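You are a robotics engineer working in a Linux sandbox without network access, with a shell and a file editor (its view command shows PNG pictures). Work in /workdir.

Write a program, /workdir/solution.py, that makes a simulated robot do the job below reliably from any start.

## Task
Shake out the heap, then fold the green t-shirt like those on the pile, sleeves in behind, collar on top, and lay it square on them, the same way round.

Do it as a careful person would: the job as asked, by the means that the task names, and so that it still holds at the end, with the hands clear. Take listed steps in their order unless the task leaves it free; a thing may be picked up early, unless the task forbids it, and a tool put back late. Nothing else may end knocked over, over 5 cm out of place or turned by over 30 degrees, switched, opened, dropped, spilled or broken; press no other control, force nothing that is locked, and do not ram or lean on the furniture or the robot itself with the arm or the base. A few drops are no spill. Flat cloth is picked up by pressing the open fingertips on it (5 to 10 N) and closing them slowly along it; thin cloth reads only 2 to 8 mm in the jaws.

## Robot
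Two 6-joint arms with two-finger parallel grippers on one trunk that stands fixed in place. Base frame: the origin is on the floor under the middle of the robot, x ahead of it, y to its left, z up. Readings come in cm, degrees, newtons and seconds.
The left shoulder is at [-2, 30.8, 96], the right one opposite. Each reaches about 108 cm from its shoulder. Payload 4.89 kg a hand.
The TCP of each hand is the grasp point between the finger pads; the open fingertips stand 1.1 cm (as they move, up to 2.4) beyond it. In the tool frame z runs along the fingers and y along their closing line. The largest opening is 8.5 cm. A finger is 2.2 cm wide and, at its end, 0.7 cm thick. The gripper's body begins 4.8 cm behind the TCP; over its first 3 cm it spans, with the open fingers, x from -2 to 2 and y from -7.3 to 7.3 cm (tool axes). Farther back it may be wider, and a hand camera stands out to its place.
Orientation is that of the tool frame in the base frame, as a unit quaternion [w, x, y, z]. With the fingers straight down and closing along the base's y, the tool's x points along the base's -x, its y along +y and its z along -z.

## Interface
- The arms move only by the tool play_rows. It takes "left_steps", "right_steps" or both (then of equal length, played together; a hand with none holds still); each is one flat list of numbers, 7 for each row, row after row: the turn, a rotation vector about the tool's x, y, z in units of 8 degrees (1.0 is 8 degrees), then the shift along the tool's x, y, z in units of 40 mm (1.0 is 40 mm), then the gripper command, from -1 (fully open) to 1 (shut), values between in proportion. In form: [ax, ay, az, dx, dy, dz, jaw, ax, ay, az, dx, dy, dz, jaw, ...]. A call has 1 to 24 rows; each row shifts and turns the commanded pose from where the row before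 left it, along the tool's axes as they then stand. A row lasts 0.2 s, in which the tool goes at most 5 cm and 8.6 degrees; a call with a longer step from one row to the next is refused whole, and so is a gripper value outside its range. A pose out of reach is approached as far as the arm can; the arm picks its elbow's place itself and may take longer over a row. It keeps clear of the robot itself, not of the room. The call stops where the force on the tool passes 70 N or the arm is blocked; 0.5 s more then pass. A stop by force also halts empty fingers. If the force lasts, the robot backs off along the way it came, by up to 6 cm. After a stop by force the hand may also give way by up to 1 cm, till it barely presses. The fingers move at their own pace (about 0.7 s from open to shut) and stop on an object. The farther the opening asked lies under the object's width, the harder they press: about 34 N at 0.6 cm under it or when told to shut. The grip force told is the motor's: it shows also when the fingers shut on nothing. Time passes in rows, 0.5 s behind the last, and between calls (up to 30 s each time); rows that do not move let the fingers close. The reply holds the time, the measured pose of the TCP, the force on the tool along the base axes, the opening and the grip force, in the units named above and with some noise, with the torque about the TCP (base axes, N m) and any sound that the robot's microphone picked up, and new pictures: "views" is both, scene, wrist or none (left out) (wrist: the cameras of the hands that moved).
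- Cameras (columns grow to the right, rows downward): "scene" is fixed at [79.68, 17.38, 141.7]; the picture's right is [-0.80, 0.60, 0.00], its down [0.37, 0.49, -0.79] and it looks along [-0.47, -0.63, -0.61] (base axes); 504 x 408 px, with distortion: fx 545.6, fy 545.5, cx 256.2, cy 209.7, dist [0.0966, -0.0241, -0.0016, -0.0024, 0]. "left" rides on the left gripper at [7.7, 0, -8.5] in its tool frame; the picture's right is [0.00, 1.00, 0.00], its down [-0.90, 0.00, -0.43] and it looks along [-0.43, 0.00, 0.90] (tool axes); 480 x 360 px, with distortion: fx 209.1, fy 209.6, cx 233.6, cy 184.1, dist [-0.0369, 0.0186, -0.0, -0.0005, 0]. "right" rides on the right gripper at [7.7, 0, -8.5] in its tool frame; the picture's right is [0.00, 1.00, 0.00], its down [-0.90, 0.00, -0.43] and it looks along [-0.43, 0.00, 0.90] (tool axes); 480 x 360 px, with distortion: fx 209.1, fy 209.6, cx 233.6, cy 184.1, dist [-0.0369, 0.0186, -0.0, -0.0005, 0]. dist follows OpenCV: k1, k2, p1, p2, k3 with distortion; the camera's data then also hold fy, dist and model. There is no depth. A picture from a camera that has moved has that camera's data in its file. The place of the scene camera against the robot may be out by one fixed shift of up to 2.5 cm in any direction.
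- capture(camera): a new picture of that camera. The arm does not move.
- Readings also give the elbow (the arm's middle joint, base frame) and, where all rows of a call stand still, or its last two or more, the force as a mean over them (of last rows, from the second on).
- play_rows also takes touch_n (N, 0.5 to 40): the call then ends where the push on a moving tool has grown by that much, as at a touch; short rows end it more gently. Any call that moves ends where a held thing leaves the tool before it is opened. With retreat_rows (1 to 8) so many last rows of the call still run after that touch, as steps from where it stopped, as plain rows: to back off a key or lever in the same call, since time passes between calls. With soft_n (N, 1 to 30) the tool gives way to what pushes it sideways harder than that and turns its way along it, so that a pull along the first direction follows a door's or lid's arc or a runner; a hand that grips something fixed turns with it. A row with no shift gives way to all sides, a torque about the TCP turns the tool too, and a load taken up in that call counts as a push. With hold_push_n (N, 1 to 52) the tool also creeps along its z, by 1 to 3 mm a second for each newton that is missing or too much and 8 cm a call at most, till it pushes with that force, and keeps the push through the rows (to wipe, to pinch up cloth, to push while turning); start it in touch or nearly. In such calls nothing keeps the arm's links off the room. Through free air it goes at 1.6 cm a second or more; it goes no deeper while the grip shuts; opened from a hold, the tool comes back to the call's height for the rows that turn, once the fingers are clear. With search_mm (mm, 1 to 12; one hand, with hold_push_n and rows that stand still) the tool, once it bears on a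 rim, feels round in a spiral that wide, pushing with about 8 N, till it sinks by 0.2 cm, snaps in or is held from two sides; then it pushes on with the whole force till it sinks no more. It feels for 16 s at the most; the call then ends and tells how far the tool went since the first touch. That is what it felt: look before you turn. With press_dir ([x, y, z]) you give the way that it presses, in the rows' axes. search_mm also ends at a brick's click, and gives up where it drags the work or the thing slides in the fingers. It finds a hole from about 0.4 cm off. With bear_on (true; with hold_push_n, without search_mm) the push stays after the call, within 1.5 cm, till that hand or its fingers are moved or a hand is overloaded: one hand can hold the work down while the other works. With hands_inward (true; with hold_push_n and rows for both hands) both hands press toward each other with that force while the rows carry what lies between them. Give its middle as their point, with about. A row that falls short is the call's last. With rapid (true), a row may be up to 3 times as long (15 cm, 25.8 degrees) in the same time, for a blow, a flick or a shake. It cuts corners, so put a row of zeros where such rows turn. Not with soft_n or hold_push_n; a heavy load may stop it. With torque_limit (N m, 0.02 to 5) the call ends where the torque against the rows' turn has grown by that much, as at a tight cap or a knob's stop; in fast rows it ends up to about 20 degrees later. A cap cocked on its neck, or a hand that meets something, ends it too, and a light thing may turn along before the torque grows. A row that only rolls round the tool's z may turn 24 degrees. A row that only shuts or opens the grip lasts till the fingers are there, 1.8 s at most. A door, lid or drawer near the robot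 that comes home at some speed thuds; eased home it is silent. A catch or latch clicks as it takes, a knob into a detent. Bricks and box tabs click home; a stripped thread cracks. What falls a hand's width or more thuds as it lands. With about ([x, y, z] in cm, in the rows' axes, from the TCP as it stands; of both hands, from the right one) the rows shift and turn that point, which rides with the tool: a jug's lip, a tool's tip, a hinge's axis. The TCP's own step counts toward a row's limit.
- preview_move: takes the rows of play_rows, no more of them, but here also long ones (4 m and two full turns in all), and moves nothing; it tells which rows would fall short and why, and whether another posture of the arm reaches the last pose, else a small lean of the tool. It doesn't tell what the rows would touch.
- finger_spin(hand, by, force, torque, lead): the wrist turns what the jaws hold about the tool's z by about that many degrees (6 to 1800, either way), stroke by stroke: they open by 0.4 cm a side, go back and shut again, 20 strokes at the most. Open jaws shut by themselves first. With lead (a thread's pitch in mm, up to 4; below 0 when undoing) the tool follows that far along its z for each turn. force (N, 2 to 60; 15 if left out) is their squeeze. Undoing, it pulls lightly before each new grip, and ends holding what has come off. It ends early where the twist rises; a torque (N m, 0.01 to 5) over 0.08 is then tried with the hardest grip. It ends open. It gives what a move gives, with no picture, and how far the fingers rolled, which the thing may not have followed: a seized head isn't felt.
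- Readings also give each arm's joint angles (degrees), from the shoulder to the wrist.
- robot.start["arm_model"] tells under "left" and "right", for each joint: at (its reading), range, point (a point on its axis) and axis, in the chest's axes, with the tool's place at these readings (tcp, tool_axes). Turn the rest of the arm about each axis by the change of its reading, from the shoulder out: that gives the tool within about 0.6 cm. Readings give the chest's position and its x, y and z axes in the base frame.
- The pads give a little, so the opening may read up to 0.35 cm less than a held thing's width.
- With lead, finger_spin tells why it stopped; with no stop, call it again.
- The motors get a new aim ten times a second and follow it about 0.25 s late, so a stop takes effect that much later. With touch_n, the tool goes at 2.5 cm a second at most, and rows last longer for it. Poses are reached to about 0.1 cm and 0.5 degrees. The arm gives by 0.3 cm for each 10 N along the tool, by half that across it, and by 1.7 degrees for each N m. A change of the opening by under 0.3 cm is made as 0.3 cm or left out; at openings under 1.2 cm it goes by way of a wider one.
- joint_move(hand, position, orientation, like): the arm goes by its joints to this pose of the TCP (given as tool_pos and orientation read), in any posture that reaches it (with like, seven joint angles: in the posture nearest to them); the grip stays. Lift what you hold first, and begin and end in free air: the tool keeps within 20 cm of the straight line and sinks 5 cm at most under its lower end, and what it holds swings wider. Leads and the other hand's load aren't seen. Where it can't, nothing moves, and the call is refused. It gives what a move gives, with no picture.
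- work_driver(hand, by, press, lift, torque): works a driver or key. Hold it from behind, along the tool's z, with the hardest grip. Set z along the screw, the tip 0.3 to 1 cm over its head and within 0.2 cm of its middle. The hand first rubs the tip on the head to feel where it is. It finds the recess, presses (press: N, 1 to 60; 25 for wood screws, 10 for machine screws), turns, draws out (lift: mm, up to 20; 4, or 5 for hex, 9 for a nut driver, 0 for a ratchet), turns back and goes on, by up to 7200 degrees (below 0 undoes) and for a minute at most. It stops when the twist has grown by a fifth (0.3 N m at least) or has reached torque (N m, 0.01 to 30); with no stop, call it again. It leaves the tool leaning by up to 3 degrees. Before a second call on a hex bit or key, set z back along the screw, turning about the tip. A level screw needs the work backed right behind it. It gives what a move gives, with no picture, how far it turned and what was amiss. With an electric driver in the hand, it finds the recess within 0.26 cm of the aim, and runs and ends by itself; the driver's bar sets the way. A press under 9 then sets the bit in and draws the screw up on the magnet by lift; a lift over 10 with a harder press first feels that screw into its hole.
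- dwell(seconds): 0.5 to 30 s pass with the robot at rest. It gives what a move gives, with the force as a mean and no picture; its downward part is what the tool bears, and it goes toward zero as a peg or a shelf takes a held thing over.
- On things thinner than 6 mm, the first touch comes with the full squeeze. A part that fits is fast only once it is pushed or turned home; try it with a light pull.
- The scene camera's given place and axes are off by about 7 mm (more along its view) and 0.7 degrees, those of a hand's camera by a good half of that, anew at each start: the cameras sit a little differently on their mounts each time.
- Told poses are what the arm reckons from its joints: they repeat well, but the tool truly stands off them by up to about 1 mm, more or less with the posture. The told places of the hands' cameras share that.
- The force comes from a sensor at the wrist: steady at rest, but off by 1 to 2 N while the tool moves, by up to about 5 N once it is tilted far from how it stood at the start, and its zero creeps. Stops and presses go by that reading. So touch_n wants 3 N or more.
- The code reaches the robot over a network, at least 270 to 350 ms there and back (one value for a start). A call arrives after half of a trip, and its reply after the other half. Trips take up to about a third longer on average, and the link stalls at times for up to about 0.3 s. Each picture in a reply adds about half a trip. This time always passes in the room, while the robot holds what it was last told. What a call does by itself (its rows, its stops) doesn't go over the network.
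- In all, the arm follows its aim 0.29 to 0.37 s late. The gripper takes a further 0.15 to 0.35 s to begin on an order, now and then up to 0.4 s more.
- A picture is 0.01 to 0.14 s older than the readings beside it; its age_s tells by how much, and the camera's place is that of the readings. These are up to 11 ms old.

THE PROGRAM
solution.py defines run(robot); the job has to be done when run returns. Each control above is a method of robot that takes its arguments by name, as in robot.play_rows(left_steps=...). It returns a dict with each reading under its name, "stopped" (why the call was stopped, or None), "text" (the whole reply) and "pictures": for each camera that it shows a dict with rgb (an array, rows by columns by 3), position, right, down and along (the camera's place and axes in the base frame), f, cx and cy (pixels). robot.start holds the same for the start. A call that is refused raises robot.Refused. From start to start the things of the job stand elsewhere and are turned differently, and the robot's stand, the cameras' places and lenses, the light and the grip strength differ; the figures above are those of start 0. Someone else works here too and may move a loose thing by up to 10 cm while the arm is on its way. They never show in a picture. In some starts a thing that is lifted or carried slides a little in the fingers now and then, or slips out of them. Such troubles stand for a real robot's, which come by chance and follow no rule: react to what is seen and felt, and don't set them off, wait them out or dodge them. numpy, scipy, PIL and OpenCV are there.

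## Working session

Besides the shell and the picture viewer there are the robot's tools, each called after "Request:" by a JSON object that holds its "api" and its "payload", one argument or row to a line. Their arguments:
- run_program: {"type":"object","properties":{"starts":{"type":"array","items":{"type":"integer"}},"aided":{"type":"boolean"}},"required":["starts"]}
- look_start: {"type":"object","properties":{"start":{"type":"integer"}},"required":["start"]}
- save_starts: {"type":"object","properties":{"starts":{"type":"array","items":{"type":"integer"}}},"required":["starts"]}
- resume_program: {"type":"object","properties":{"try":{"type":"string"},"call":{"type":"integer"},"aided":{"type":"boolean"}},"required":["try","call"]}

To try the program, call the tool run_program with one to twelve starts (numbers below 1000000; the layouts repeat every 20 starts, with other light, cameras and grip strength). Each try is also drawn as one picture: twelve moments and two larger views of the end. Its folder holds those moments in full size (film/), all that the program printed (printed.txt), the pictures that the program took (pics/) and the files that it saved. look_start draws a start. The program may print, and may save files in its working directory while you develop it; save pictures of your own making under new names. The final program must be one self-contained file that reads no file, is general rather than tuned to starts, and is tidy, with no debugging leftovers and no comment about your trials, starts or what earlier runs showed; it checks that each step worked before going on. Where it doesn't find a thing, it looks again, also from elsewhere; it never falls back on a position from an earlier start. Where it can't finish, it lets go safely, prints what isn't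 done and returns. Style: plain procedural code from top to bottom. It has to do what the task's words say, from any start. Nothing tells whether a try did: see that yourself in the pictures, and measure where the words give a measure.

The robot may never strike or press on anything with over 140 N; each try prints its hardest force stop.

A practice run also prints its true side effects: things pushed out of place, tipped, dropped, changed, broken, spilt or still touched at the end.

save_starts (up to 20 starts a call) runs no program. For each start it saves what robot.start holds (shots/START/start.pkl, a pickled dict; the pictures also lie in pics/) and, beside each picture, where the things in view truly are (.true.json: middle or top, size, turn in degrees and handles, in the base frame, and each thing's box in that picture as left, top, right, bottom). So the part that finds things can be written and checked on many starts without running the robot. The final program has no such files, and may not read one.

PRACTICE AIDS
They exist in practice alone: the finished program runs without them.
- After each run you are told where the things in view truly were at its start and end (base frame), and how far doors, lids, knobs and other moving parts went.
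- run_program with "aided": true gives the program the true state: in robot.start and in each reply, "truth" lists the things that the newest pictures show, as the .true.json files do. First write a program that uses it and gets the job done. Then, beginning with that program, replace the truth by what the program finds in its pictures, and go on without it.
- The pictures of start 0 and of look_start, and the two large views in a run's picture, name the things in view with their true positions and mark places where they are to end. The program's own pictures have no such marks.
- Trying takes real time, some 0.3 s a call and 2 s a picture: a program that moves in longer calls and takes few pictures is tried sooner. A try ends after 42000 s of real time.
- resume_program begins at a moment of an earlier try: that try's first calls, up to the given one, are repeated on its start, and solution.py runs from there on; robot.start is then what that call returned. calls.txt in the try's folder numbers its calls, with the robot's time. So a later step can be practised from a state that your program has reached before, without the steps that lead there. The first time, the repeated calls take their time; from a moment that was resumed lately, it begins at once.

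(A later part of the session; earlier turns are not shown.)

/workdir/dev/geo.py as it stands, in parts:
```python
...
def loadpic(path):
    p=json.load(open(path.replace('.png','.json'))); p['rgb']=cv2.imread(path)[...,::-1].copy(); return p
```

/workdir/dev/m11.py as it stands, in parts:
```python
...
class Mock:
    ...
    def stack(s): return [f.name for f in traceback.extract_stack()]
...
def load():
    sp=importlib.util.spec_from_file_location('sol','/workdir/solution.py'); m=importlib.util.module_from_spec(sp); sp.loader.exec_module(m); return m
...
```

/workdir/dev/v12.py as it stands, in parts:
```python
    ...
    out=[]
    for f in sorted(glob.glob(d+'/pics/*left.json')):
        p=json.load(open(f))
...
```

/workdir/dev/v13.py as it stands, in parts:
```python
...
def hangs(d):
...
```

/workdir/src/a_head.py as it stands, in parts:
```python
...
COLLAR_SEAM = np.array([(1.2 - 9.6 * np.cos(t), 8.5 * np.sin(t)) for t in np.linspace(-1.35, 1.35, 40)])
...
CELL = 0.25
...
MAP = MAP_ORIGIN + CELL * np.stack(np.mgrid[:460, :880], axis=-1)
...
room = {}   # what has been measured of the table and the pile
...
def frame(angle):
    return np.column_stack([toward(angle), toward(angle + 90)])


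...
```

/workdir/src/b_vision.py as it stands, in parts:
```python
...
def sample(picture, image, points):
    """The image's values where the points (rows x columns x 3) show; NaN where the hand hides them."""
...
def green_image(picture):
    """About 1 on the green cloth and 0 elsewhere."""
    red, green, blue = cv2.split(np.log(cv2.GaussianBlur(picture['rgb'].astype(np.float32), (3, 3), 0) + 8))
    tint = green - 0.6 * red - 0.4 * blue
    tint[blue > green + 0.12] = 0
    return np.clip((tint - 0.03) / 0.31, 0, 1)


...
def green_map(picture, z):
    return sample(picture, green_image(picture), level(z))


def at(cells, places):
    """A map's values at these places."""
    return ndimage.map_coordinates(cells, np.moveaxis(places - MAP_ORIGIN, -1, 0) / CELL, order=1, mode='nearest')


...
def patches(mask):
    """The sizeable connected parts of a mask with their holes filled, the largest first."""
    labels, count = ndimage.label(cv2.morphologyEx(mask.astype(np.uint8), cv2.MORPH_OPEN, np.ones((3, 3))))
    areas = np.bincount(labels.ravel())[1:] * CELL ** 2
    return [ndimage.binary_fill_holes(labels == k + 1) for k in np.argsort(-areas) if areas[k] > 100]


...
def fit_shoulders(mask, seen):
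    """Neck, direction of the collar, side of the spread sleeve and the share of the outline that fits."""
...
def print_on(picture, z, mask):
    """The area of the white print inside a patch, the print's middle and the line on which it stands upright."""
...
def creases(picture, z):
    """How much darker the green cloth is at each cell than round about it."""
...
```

View /workdir/view/a.jpg

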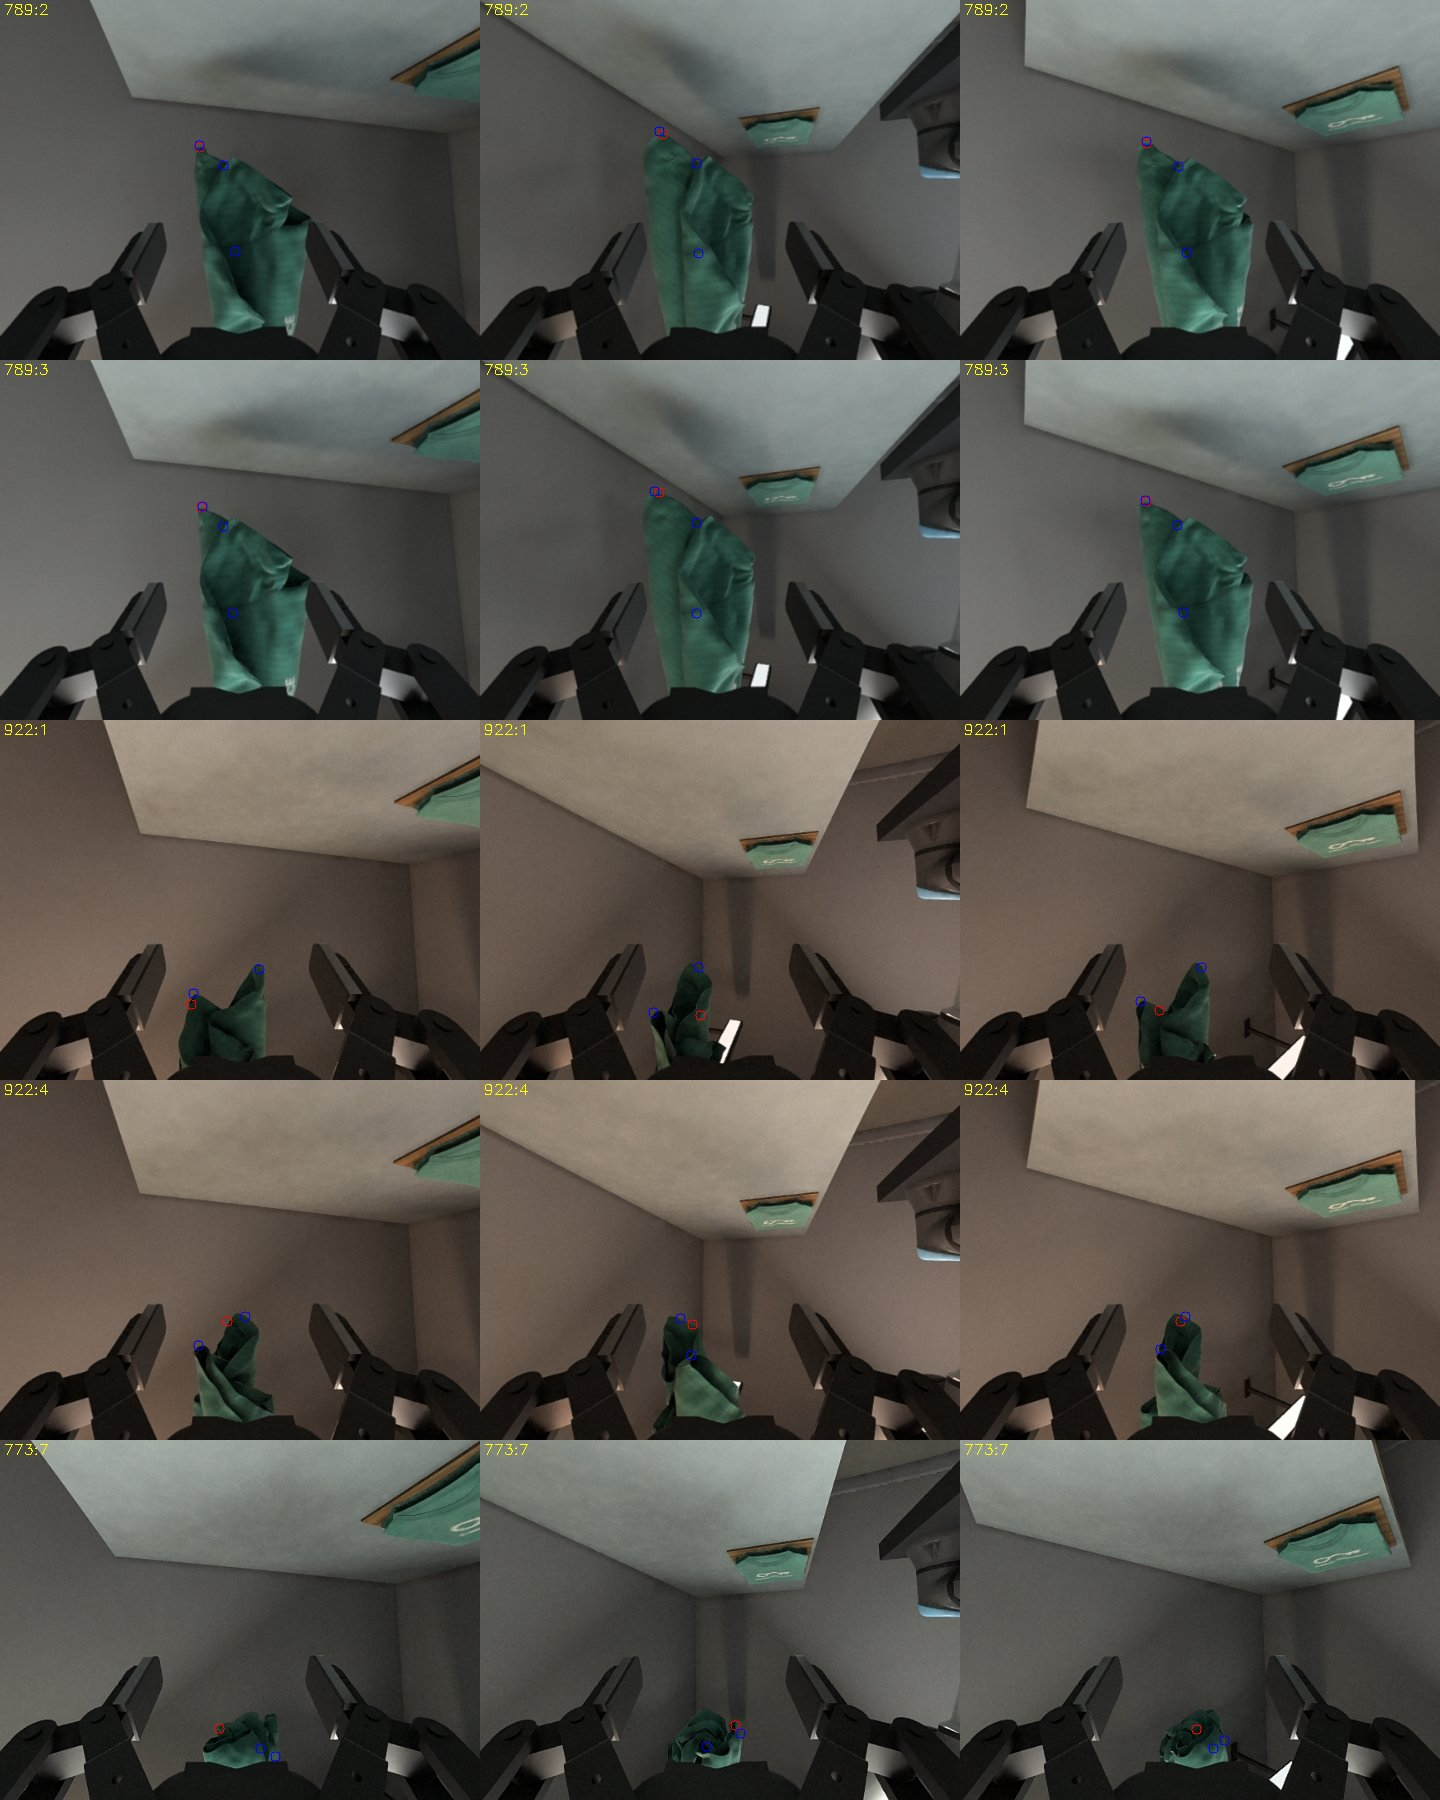

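```bash
cd /workdir; cat > dev/v15.py <<'EOF'
import sys,glob,pickle; sys.path.insert(0,'/workdir/dev')
from geo import *; from v13 import hangs
exec(open('/workdir/src/a_head.py').read()+open('/workdir/src/b_vision.py').read())
room['table']=74; out=[]
for d in sorted(glob.glob('runs/02[35]_*')):
    for k,t in enumerate(hangs(d)):
        if len(t['files'])<3 or t['own'] is None: continue
        pictures=[loadpic(f) for f in t['files']]; hold=t['hold']
        x, y, z = np.meshgrid(np.arange(-22, 22, 0.5) + hold[0], np.arange(-22, 22, 0.5) + hold[1], np.arange(room['table'] + 7, hold[2] - 40, 0.5), indexing='ij')
        points = np.stack([x, y, z], axis=-1).reshape(-1, x.shape[2], 3)
        solid = np.all([sample(p, green_image(p), points) > 0.5 for p in pictures], axis=0).reshape(x.shape)
        labels,count=ndimage.label(solid, np.ones((3, 3, 3))); eye=np.mean([p['position'] for p in pictures],0)
        tall=labels[solid&(z>eye[2])]
        body=points.reshape(*x.shape,3)[labels==np.argmax(np.bincount(tall))] if len(tall)>200 else None
        out.append(dict(t,name=d[10:]+f':{k}',body=None if body is None else body.astype(np.float32),eye=eye,eyes=np.array([p['position'] for p in pictures])))
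pickle.dump(out,open('/tmp/hulls.pkl','wb')); print(len(out))
EOF
python3 dev/v15.py; cat > dev/v16.py <<'EOF'
import pickle,numpy as np
np.set_printoptions(precision=1,suppress=True,linewidth=200,sign=' ')
H=pickle.load(open('/tmp/hulls.pkl','rb')); G={}
for t in H:
    o=t['own']; low=o[o[:,2].argmin()]; top=o[:,2].argmax()
    kind='mid' if low[2]>108 else 'H' if top<2 and o[top,2]>160 else 'S' if o[top,2]>165 else 'neck'
    if t['body'] is None: G.setdefault(kind,[]).append((t['name'],None,None,t['g'])); continue
    b=t['body']; eye=t['eye']; away=(t['hold']-eye)[:2]; away/=np.linalg.norm(away); F=np.array([[*away,0],[-away[1],away[0],0],[0,0,1]])
    slope=(b[:,2]-eye[2])/((b[:,:2]-eye[:2])@away); tip=b[slope<slope.min()+.015]; new=tip.mean(0)
    G.setdefault(kind,[]).append((t['name'],F@(t['tip']-low),F@(new-low),t['g']))
for k,v in G.items():
    ok=[x for x in v if x[1] is not None]; print(k,len(v),len(ok))
    for i,nm in ((1,'old'),(2,'new')): A=np.array([x[i] for x in ok]); print('  ',nm,'mean',A.mean(0),'sd',A.std(0),'p90',np.percentile(abs(A),90,axis=0))
    if k!='S':
        for x in v: print('     ',*x)
    else:
        for x in ok:
            if max(abs(x[1]).max(),abs(x[2]).max())>2: print('     ',*x)
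EOF
python3 dev/v16.py
```

```text
140
S 51 51
   old mean [-0.1  0.1  0.4] sd [ 1.7  0.8  1. ] p90 [ 1.2  0.7  0.9]
   new mean [-0.3  0.1  1. ] sd [ 1.6  0.8  1.1] p90 [ 1.1  0.6  1.2]
      tart538:3 [-2.7  0.1  3.9] [-3.1 -0.   5. ] 0.23
      tart538:6 [-11.1   4.5   5.5] [-10.4   4.7   6.7] 0.31
      tart846:2 [-2.2 -0.4  0.3] [-2.2 -0.3  1.2] 0.2
      tart922:12 [-0.6  0.4  1.4] [-1.   0.5  2.5] 0.24
neck 16 16
   old mean [-1.8 -0.3 -0.3] sd [ 1.9  1.5  0.9] p90 [ 3.9  2.6  1.4]
   new mean [-1.1 -0.3  0.1] sd [ 1.4  1.5  0.8] p90 [ 2.8  2.7  0.9]
      tart473:1 [ 0.6  0.1  0.4] [ 0.6  0.1  0.7] 0.21
      tart538:1 [ 0.  -0.7  0.6] [ 0.3 -0.7  0.8] 0.27
      tart570:3 [-1.7 -0.4 -0. ] [-1.4 -0.2  0.4] 0.23
      tart585:1 [-3.7  1.5 -0.9] [-2.6  1.1 -0.1] 0.24
      tart585:3 [-0.1 -2.7 -1.6] [ 1.1 -2.6 -1. ] 0.24
      tart704:1 [-3.1 -2.4 -1.1] [-2.1 -2.8 -0.7] 0.29
      tart704:3 [-4.1  0.8 -0.9] [-3.1  0.4 -0.2] 0.25
      tart704:5 [-1.7 -3.6 -2.6] [-1.6 -3.5 -2.4] 0.29
      tart773:10 [-1.9 -0.8 -0.1] [-1.4 -0.7  0.6] 0.16
      tart816:1 [-6.9 -1.   0.6] [-2.8 -0.7  0.7] 0.22
      tart816:3 [-0.3  0.8  0.1] [ 0.9  0.9  0.2] 0.37
      tart838:1 [ 0.1  0.2  0.1] [ 0.6  0.2  0.3] 0.2
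      tart838:9 [-0.8  0.1 -0.2] [-1.   0.2  0.2] None
      tart838:10 [-2.9  2.5 -0.3] [-2.7  2.3  0.5] 0.16
      tart870:2 [-2.  -0.1  0.4] [-1.3 -0.1  0.7] 0.29
      tart885:1 [-1.1  0.4  0.5] [-0.9  0.5  0.6] 0.37
mid 34 34
   old mean [-4.4  5.  -7.8] sd [  8.4  12.1  15.8] p90 [ 14.6  25.3  41.4]
   new mean [ 2.2 -1.1 -0.7] sd [ 3.4  2.6  0.9] p90 [ 7.9  4.1  1.7]
      tart489:1 [-6.1 -0.6 -1.1] [-1.3  0.1 -0.6] 0.24
      tart516:3 [-3.   1.  -0.9] [ 0.3  2.2 -0.5] 0.26
      tart546:1 [-11.3   4.7   1.7] [ 1.5  1.5  0.2] 0.0
      tart546:2 [-11.4   4.5   1.7] [ 1.5  1.5  0.2] 0.0
      tart546:3 [-11.3   4.5   1.7] [ 1.7  1.5  0.4] 0.0
      tart546:4 [-2.9  1.4 -0.3] [ 1.7  1.6  0.1] 0.29
      tart570:0 [-14.4  -2.2  -2.8] [-1.8 -3.6 -3. ] 0.0
      tart570:1 [-14.6  -1.9  -2.9] [-1.9 -3.6 -3.1] 0.0
      tart570:2 [-14.5  -2.   -2.8] [-1.6 -3.8 -2.9] 0.0
      tart611:1 [ 0.4 -0.9 -0.8] [ 2.4 -1.1 -0.4] 0.22
      tart622:1 [-2.5 -0.9 -0.8] [-0.7 -1.  -0.4] 0.32
      tart773:1 [ 11.6  34.9 -42.4] [ 7.8  3.8 -1.2] 0.0
      tart773:2 [ 11.4  35.2 -41.9] [ 7.9  3.8 -1.2] 0.0
      tart773:3 [ 11.2  35.5 -41.9] [ 7.3  3.8 -1.5] 0.0
      tart773:4 [ 10.4  25.  -41.4] [ 5.2 -5.4 -0.4] 0.0
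      tart773:5 [ 10.6  25.2 -41.4] [ 5.5 -6.  -0.4] 0.0
      tart773:6 [ 10.5  25.3 -41.4] [ 5.1 -5.8 -0.6] 0.0
      tart773:7 [-5.6 -4.1 -4. ] [ 9.3 -3.6 -1.7] 0.0
      tart773:8 [-4.9 -4.3 -4. ] [ 9.3 -3.8 -1.7] 0.0
      tart773:9 [-5.4 -4.4 -4.5] [ 9.4 -4.2 -1.8] 0.0
      tart789:1 [-3.2  0.  -1. ] [-1.7  0.  -0.3] 0.23
      tart846:1 [-1.9  1.7 -0.5] [ 1.1  1.4 -0.1] 0.28
      tart911:1 [ 1.3  0.2  0.1] [ 2.6  0.4  0.4] 0.24
      tart922:1 [-15.4  -5.    3.1] [ 1.8 -1.3  0. ] 0.0
      tart922:2 [-15.3  -5.    3.1] [ 1.8 -1.1  0.1] 0.0
      tart922:3 [-15.3  -5.    3.1] [ 1.5 -1.2 -0. ] 0.0
      tart922:4 [-7.5  0.3 -0.2] [ 0.1 -1.6  0.1] 0.0
      tart922:5 [-7.   0.5 -0.2] [-0.  -1.7  0. ] 0.0
      tart922:6 [-7.6  0.6 -0.1] [ 0.2 -1.7  0. ] 0.0
      tart922:7 [-4.5 -0.6 -0.4] [-0.1 -2.  -0.4] 0.0
      tart922:8 [-10.7   2.7  -0.8] [-0.3 -1.8 -0.4] 0.0
      tart922:9 [-10.3   2.5  -0.8] [-0.4 -1.8 -0.5] 0.0
      tart922:10 [-5.9  1.2 -0.7] [ 0.4 -1.8 -0.3] 0.0
      tart922:11 [-6.1  1.2 -0.5] [ 0.4 -1.9 -0.2] 0.16
H 39 39
   old mean [-1.9  0.4 -2.7] sd [ 9.5  3.1  3.7] p90 [ 14.4   5.    7.2]
   new mean [-5.8  0.8  0.6] sd [ 8.   3.3  3. ] p90 [ 15.6   6.6   3.3]
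      tart516:1 [-1.7  0.1  0.2] [-1.4  0.1  0.3] 0.33
      tart538:2 [ 0.2  0.8 -0.3] [ 0.   0.8  0.5] 0.2
      tart538:4 [ 0.2 -1.4 -0.2] [ 1.1 -1.4  0.5] 0.2
      tart585:2 [-6.3 -3.7 -3.7] [-7.  -3.7 -2.2] 0.24
      tart585:4 [ 0.2  8.4 -4.8] [ 0.3  8.5 -4.5] 0.48
      tart611:3 [ 2.7  1.2 -2.5] [-0.4  1.4  0.1] 0.0
      tart611:4 [ 2.7  0.9 -2.5] [-0.   1.3 -0.1] 0.11
      tart611:5 [ 0.7  0.8 -1.4] [-1.   1.1  0.3] 0.18
      tart704:2 [-6.9 -3.  -0.3] [-2.6 -3.9  0.1] 0.4
      tart704:4 [-7.6 -1.1 -2. ] [-8.  -1.  -0.6] 0.36
      tart720:1 [ 1.3  1.1 -1. ] [ 0.4  1.3  0.4] 0.16
      tart720:3 [ 1.1 -0.5 -1.2] [-0.9 -1.   0.8] 0.29
      tart773:11 [-1.1  0.4  0.1] [-1.6  0.4  0.5] 0.24
      tart816:2 [-14.3  -0.1   2.2] [-6.2 -0.1  1.2] 0.37
      tart816:4 [-1.   0.6 -0.1] [-1.1  0.7  0.3] 0.22
      tart838:2 [ 2.4 -2.  -4.2] [ 0.3 -1.9  0. ] 0.0
      tart838:3 [-9.3 -1.6 -1.6] [-15.6  -1.9   4.1] 0.0
      tart838:4 [-13.   -0.3   1.3] [-14.2   0.    3.4] 0.0
      tart838:5 [-2.9  2.  -2. ] [-8.3  4.   2.3] 0.0
      tart838:6 [-9.2  2.7  0.3] [-11.3   3.4   2.4] 0.0
      tart838:7 [ 25.7  -4.7 -17.1] [ 23.7  -4.4 -15.5] 0.0
      tart838:8 [-12.4  -1.1   0.2] [-12.8  -1.4   2.8] 0.12
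      tart870:1 [-14.5  -6.4   2.9] [-12.9  -6.6   3.2] 0.36
      tart870:3 [-11.4  -0.9  -1.5] [-15.3  -0.6   2.5] 0.08
      tart870:4 [-12.6  -0.8  -0.5] [-15.5  -0.3   2.2] 0.08
      tart870:5 [-11.8  -0.8  -1.9] [-16.   -0.2   2. ] 0.0
      tart870:6 [-7.4 -1.1 -2.1] [-13.3   1.    2.5] 0.0
      tart870:7 [-5.  -1.2 -2.9] [-12.8   0.6   2. ] 0.0
      tart870:8 [-8.  -0.7 -2.7] [-13.8   0.5   1.7] 0.0
      tart870:9 [-11.    4.3  -1.8] [-17.3   5.    2.4] 0.0
      tart870:10 [-11.1   4.1  -1.9] [-15.2   4.6   1.5] 0.0
      tart870:11 [-8.   2.9 -3.8] [-14.5   3.3   1.5] 0.0
      tart870:12 [ 18.9   3.7 -10. ] [-1.4  6.9  0.4] 0.0
      tart870:13 [11.6  8.6 -9.2] [-7.6  6.7  1.5] 0.0
      tart870:14 [ 5.9  7.2 -8.2] [-8.2  7.9  1.4] 0.0
      tart885:2 [14.8 -2.5 -7. ] [ 2.9 -2.5 -0.6] 0.0
      tart885:3 [11.8 -1.3 -6.9] [ 1.3 -0.6 -0. ] 0.0
      tart885:4 [12.  -1.2 -6.1] [ 0.7  0.7  0.3] 0.0
      tart885:5 [ 1.1  1.2 -1.8] [-1.1  1.6  0.4] 0.15
```

```bash
cd /workdir; cat > dev/v17.py <<'EOF'
import sys,glob,os,json; sys.path.insert(0,'/workdir/dev')
from geo import *
exec(open('/workdir/src/a_head.py').read()+open('/workdir/src/b_vision.py').read())
for d in sys.argv[1:]:
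    out=[]
    for f in sorted(glob.glob(d+'/pics/*left.json')):
        p=json.load(open(f))
        if abs(p['position'][2]-74-58)>.9: continue
        pic=loadpic(f[:-5]+'.png'); P=patches((green_map(pic,74.8)>.5))
        if not P: continue
        c=np.array(p['position'][:2]); m=min(P,key=lambda m:np.linalg.norm(MAP[m].mean(0)-c))
        neck,ang,side,share=fit_shoulders(m,np.isfinite(green_map(pic,74.8)))
        if share<.8: continue
        dark=creases(pic,74.7); necks=neck+CELL*np.mgrid[-6:7,-6:7].reshape(2,-1).T
        seams=at(dark,necks[:,None]+COLLAR_SEAM@frame(ang).T); best=np.argmax(np.clip(seams,-.02,.02).mean(1))
        out.append(f"{os.path.basename(f)[:3]}: a{ang:.0f} s{side} p{print_on(pic,74.7,m)[0]:.0f} seam {np.mean(seams[best]>.008):.2f}")
    print(d[5:],' | '.join(out),flush=True)
EOF
python3 dev/v17.py runs/023_* > /tmp/a.txt & python3 dev/v17.py runs/025_* > /tmp/b.txt; wait; cat /tmp/a.txt /tmp/b.txt
```

```text
023_start404 086: a138 s1 p51 seam 0.97
023_start420 084: a136 s1 p48 seam 1.00
023_start443 082: a134 s1 p52 seam 1.00
023_start473 083: a139 s1 p53 seam 1.00 | 237: a139 s1 p30 seam 0.95
023_start489 085: a137 s1 p50 seam 1.00 | 227: a137 s1 p0 seam 0.33 | 241: a94 s-1 p0 seam 0.38 | 277: a138 s1 p0 seam 0.33 | 293: a94 s-1 p0 seam 0.38 | 330: a138 s1 p0 seam 0.30 | 344: a93 s-1 p0 seam 0.42
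023_start516 071: a138 s1 p60 seam 1.00 | 126: a241 s-1 p0 seam 0.17 | 167: a143 s1 p0 seam 0.93 | 310: a130 s1 p0 seam 0.28 | 324: a95 s-1 p0 seam 0.42
023_start538 080: a134 s1 p52 seam 1.00 | 264: a220 s-1 p23 seam 1.00 | 303: a136 s1 p0 seam 0.35 | 317: a95 s-1 p0 seam 0.45
023_start546 080: a135 s1 p52 seam 1.00 | 248: a133 s1 p0 seam 0.15 | 265: a91 s-1 p0 seam 0.30 | 301: a136 s1 p0 seam 0.17 | 315: a95 s-1 p0 seam 0.42 | 351: a138 s1 p0 seam 0.28 | 364: a92 s-1 p0 seam 0.33
023_start570 158: a136 s1 p57 seam 0.25
023_start585 072: a137 s1 p44 seam 1.00
023_start611 074: a137 s1 p48 seam 1.00 | 275: a229 s-1 p0 seam 0.25 | 313: a137 s1 p26 seam 0.95
023_start622 072: a135 s1 p51 seam 1.00 | 188: a138 s1 p50 seam 0.97
025_start704 078: a139 s1 p56 seam 1.00
025_start720 087: a136 s1 p49 seam 0.62 | 143: a225 s-1 p0 seam 0.30 | 225: a228 s-1 p0 seam 0.25 | 265: a130 s1 p39 seam 1.00
025_start743 
025_start773 079: a135 s1 p48 seam 1.00 | 394: a226 s-1 p0 seam 0.12
025_start789 080: a136 s1 p47 seam 1.00 | 282: a137 s1 p0 seam 0.30 | 318: a136 s1 p26 seam 1.00
025_start816 070: a139 s1 p54 seam 1.00 | 347: a135 s1 p51 seam 1.00
025_start838 082: a135 s1 p52 seam 1.00 | 370: a123 s1 p0 seam 0.30 | 405: a137 s1 p0 seam 0.95
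025_start846 081: a137 s1 p48 seam 1.00 | 195: a137 s1 p0 seam 0.25 | 232: a136 s1 p32 seam 0.97
025_start870 
025_start885 080: a138 s1 p53 seam 1.00 | 289: a224 s-1 p0 seam 0.47 | 330: a139 s1 p29 seam 1.00
025_start911 071: a138 s1 p52 seam 1.00 | 184: a139 s1 p16 seam 0.97
025_start922 073: a135 s1 p49 seam 1.00 | 372: a140 s1 p47 seam 1.00
```

```bash
cd /workdir && ls -la . src dev old | head -120 && wc -l src/*.py && cat dev/build.sh dev/final.sh dev/mock.sh
```

```text
.:
total 96
drwxr-xr-x  10 agent agent  4096 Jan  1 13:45 .
drwxr-xr-x  22 root  root   4096 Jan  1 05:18 ..
drwxr-xr-x   2 agent agent  4096 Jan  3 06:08 dev
drwxr-xr-x   8 agent agent  4096 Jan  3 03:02 old
drwxr-xr-x   2 agent agent  4096 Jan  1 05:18 pics
drwxr-xr-x 192 agent agent  4096 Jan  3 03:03 runs
drwxr-xr-x  22 agent agent  4096 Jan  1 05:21 shots
-rw-r--r--   1 agent agent 53708 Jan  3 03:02 solution.py
drwxr-xr-x   2 agent agent  4096 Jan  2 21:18 src
drwxr-xr-x   3 agent agent  4096 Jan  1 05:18 start0
drwxr-xr-x   2 agent agent  4096 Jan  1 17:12 view

dev:
total 324
drwxr-xr-x  2 agent agent  4096 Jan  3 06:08 .
drwxr-xr-x 10 agent agent  4096 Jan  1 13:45 ..
-rw-r--r--  1 agent agent  1231 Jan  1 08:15 arm.py
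-rwxr-xr-x  1 agent agent   131 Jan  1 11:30 build.sh
-rw-r--r--  1 agent agent  1077 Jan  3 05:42 cyc.py
-rw-r--r--  1 agent agent   981 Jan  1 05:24 e1.py
-rw-r--r--  1 agent agent  1098 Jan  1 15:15 e10.py
-rw-r--r--  1 agent agent   409 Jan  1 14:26 e10a.py
-rw-r--r--  1 agent agent   406 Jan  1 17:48 e11.py
-rw-r--r--  1 agent agent    15 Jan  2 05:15 e12.py
-rw-r--r--  1 agent agent  1448 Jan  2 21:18 e13.py
-rw-r--r--  1 agent agent  1448 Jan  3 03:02 e14.py
-rw-r--r--  1 agent agent  1132 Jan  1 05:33 e2.py
-rw-r--r--  1 agent agent   232 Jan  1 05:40 e3.py
-rw-r--r--  1 agent agent  2124 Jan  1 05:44 e4.py
-rw-r--r--  1 agent agent  7444 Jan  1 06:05 e5.py
-rw-r--r--  1 agent agent  7207 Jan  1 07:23 e6.py
-rw-r--r--  1 agent agent   956 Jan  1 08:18 e7.py
-rw-r--r--  1 agent agent  1452 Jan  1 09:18 e8a.py
-rw-r--r--  1 agent agent  1131 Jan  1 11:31 e9.py
-rwxr-xr-x  1 agent agent   140 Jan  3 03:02 final.sh
-rw-r--r--  1 agent agent  1347 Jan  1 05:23 geo.py
-rw-r--r--  1 agent agent   921 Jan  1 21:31 h1.py
-rw-r--r--  1 agent agent  1238 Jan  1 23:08 h2.py
-rw-r--r--  1 agent agent  1124 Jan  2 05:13 h3.py
-rw-r--r--  1 agent agent   357 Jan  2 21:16 half.py
-rw-r--r--  1 agent agent   510 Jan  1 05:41 kin.py
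-rw-r--r--  1 agent agent  8274 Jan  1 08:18 lib.py
-rw-r--r--  1 agent agent  3236 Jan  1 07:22 lib2.py
-rw-r--r--  1 agent agent  3171 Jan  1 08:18 lib3.py
-rw-r--r--  1 agent agent  8096 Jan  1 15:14 m10.py
-rw-r--r--  1 agent agent  8783 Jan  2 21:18 m11.py
-rw-r--r--  1 agent agent   785 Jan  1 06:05 m5.py
-rw-r--r--  1 agent agent   910 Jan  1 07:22 m6.py
-rw-r--r--  1 agent agent  7432 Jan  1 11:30 m9.py
-rw-r--r--  1 agent agent  2860 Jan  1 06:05 mock.py
-rwxr-xr-x  1 agent agent   224 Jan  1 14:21 mock.sh
-rw-r--r--  1 agent agent   728 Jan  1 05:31 mont.py
-rw-r--r--  1 agent agent   480 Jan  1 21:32 mx.py
-rw-r--r--  1 agent agent   883 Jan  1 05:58 ov.py
-rw-r--r--  1 agent agent  1025 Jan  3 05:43 p1.py
-rw-r--r--  1 agent agent  2489 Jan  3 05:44 p2.py
-rw-r--r--  1 agent agent 14000 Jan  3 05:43 pusherr.npy
-rw-r--r--  1 agent agent  1005 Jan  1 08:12 st2.py
-rw-r--r--  1 agent agent   458 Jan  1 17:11 stage.py
-rw-r--r--  1 agent agent   897 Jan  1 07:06 stages.py
-rw-r--r--  1 agent agent   462 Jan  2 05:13 stk.py
-rw-r--r--  1 agent agent  1126 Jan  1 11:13 v1.py
-rw-r--r--  1 agent agent  1417 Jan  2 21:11 v10.py
-rw-r--r--  1 agent agent  1275 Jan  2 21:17 v11.py
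-rw-r--r--  1 agent agent   814 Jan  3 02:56 v12.py
-rw-r--r--  1 agent agent  1559 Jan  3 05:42 v13.py
-rw-r--r--  1 agent agent   591 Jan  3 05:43 v14.py
-rw-r--r--  1 agent agent  1237 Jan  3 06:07 v15.py
-rw-r--r--  1 agent agent  1133 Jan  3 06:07 v16.py
-rw-r--r--  1 agent agent  1007 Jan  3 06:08 v17.py
-rw-r--r--  1 agent agent   754 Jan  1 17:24 v2.py
-rw-r--r--  1 agent agent   820 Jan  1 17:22 v3.py
-rw-r--r--  1 agent agent  2142 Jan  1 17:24 v4.py
-rw-r--r--  1 agent agent   804 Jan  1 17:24 v5.py
-rw-r--r--  1 agent agent  1025 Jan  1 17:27 v6.py
-rw-r--r--  1 agent agent  1143 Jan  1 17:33 v7.py
-rw-r--r--  1 agent agent  1724 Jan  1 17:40 v8.py
-rw-r--r--  1 agent agent  1589 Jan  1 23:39 v9.py
-rw-r--r--  1 agent agent   597 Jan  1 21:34 x1.py
-rw-r--r--  1 agent agent   484 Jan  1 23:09 x2.py
-rw-r--r--  1 agent agent   369 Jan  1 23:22 x3.py
-rw-r--r--  1 agent agent  3586 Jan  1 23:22 x_base.py
-rw-r--r--  1 agent agent   742 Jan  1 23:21 xv.py
-rw-r--r--  1 agent agent  1163 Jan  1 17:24 zoom.py

old:
total 132
drwxr-xr-x  8 agent agent  4096 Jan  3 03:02 .
drwxr-xr-x 10 agent agent  4096 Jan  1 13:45 ..
-rw-r--r--  1 agent agent 48808 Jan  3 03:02 clean_025.py
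-rw-r--r--  1 agent agent 51793 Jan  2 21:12 solution_021.py
drwxr-xr-x  2 agent agent  4096 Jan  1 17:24 src_015
drwxr-xr-x  2 agent agent  4096 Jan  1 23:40 src_016
drwxr-xr-x  2 agent agent  4096 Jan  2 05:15 src_020
drwxr-xr-x  2 agent agent  4096 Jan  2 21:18 src_021
drwxr-xr-x  2 agent agent  4096 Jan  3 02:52 src_023
drwxr-xr-x  2 agent agent  4096 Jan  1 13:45 src_e9

src:
total 72
drwxr-xr-x  2 agent agent  4096 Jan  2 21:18 .
drwxr-xr-x 10 agent agent  4096 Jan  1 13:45 ..
-rw-r--r--  1 agent agent  2718 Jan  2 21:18 a_head.py
-rw-r--r--  1 agent agent 10723 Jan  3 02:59 b_vision.py
-rw-r--r--  1 agent agent 10490 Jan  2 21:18 c_motion.py
-rw-r--r--  1 agent agent  8377 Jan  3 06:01 d_pile.py
-rw-r--r--  1 agent agent  1099 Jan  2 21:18 dbg.py
-rw-r--r--  1 agent agent 19503 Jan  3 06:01 e_fold.py
   72 src/a_head.py
  221 src/b_vision.py
  229 src/c_motion.py
  151 src/d_pile.py
   23 src/dbg.py
  408 src/e_fold.py
 1104 total
#!/bin/sh
cd /workdir && cat src/a_head.py src/b_vision.py src/c_motion.py src/d_pile.py src/e_fold.py src/dbg.py $1 > solution.py
#!/bin/sh
cd /workdir && cat src/a_head.py src/b_vision.py src/c_motion.py src/d_pile.py src/e_fold.py | grep -v '#DBG' > ${1:-solution.py}
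#!/bin/sh
cd /workdir; M=$1; shift
echo "$@" | tr ' ' '\n' | OMP_NUM_THREADS=1 OPENBLAS_NUM_THREADS=1 xargs -P 2 -I{} sh -c "python3 dev/$M.py {} > /tmp/mock_{}.txt 2>&1"
for k in "$@"; do cut -c1-230 /tmp/mock_$k.txt; done
```

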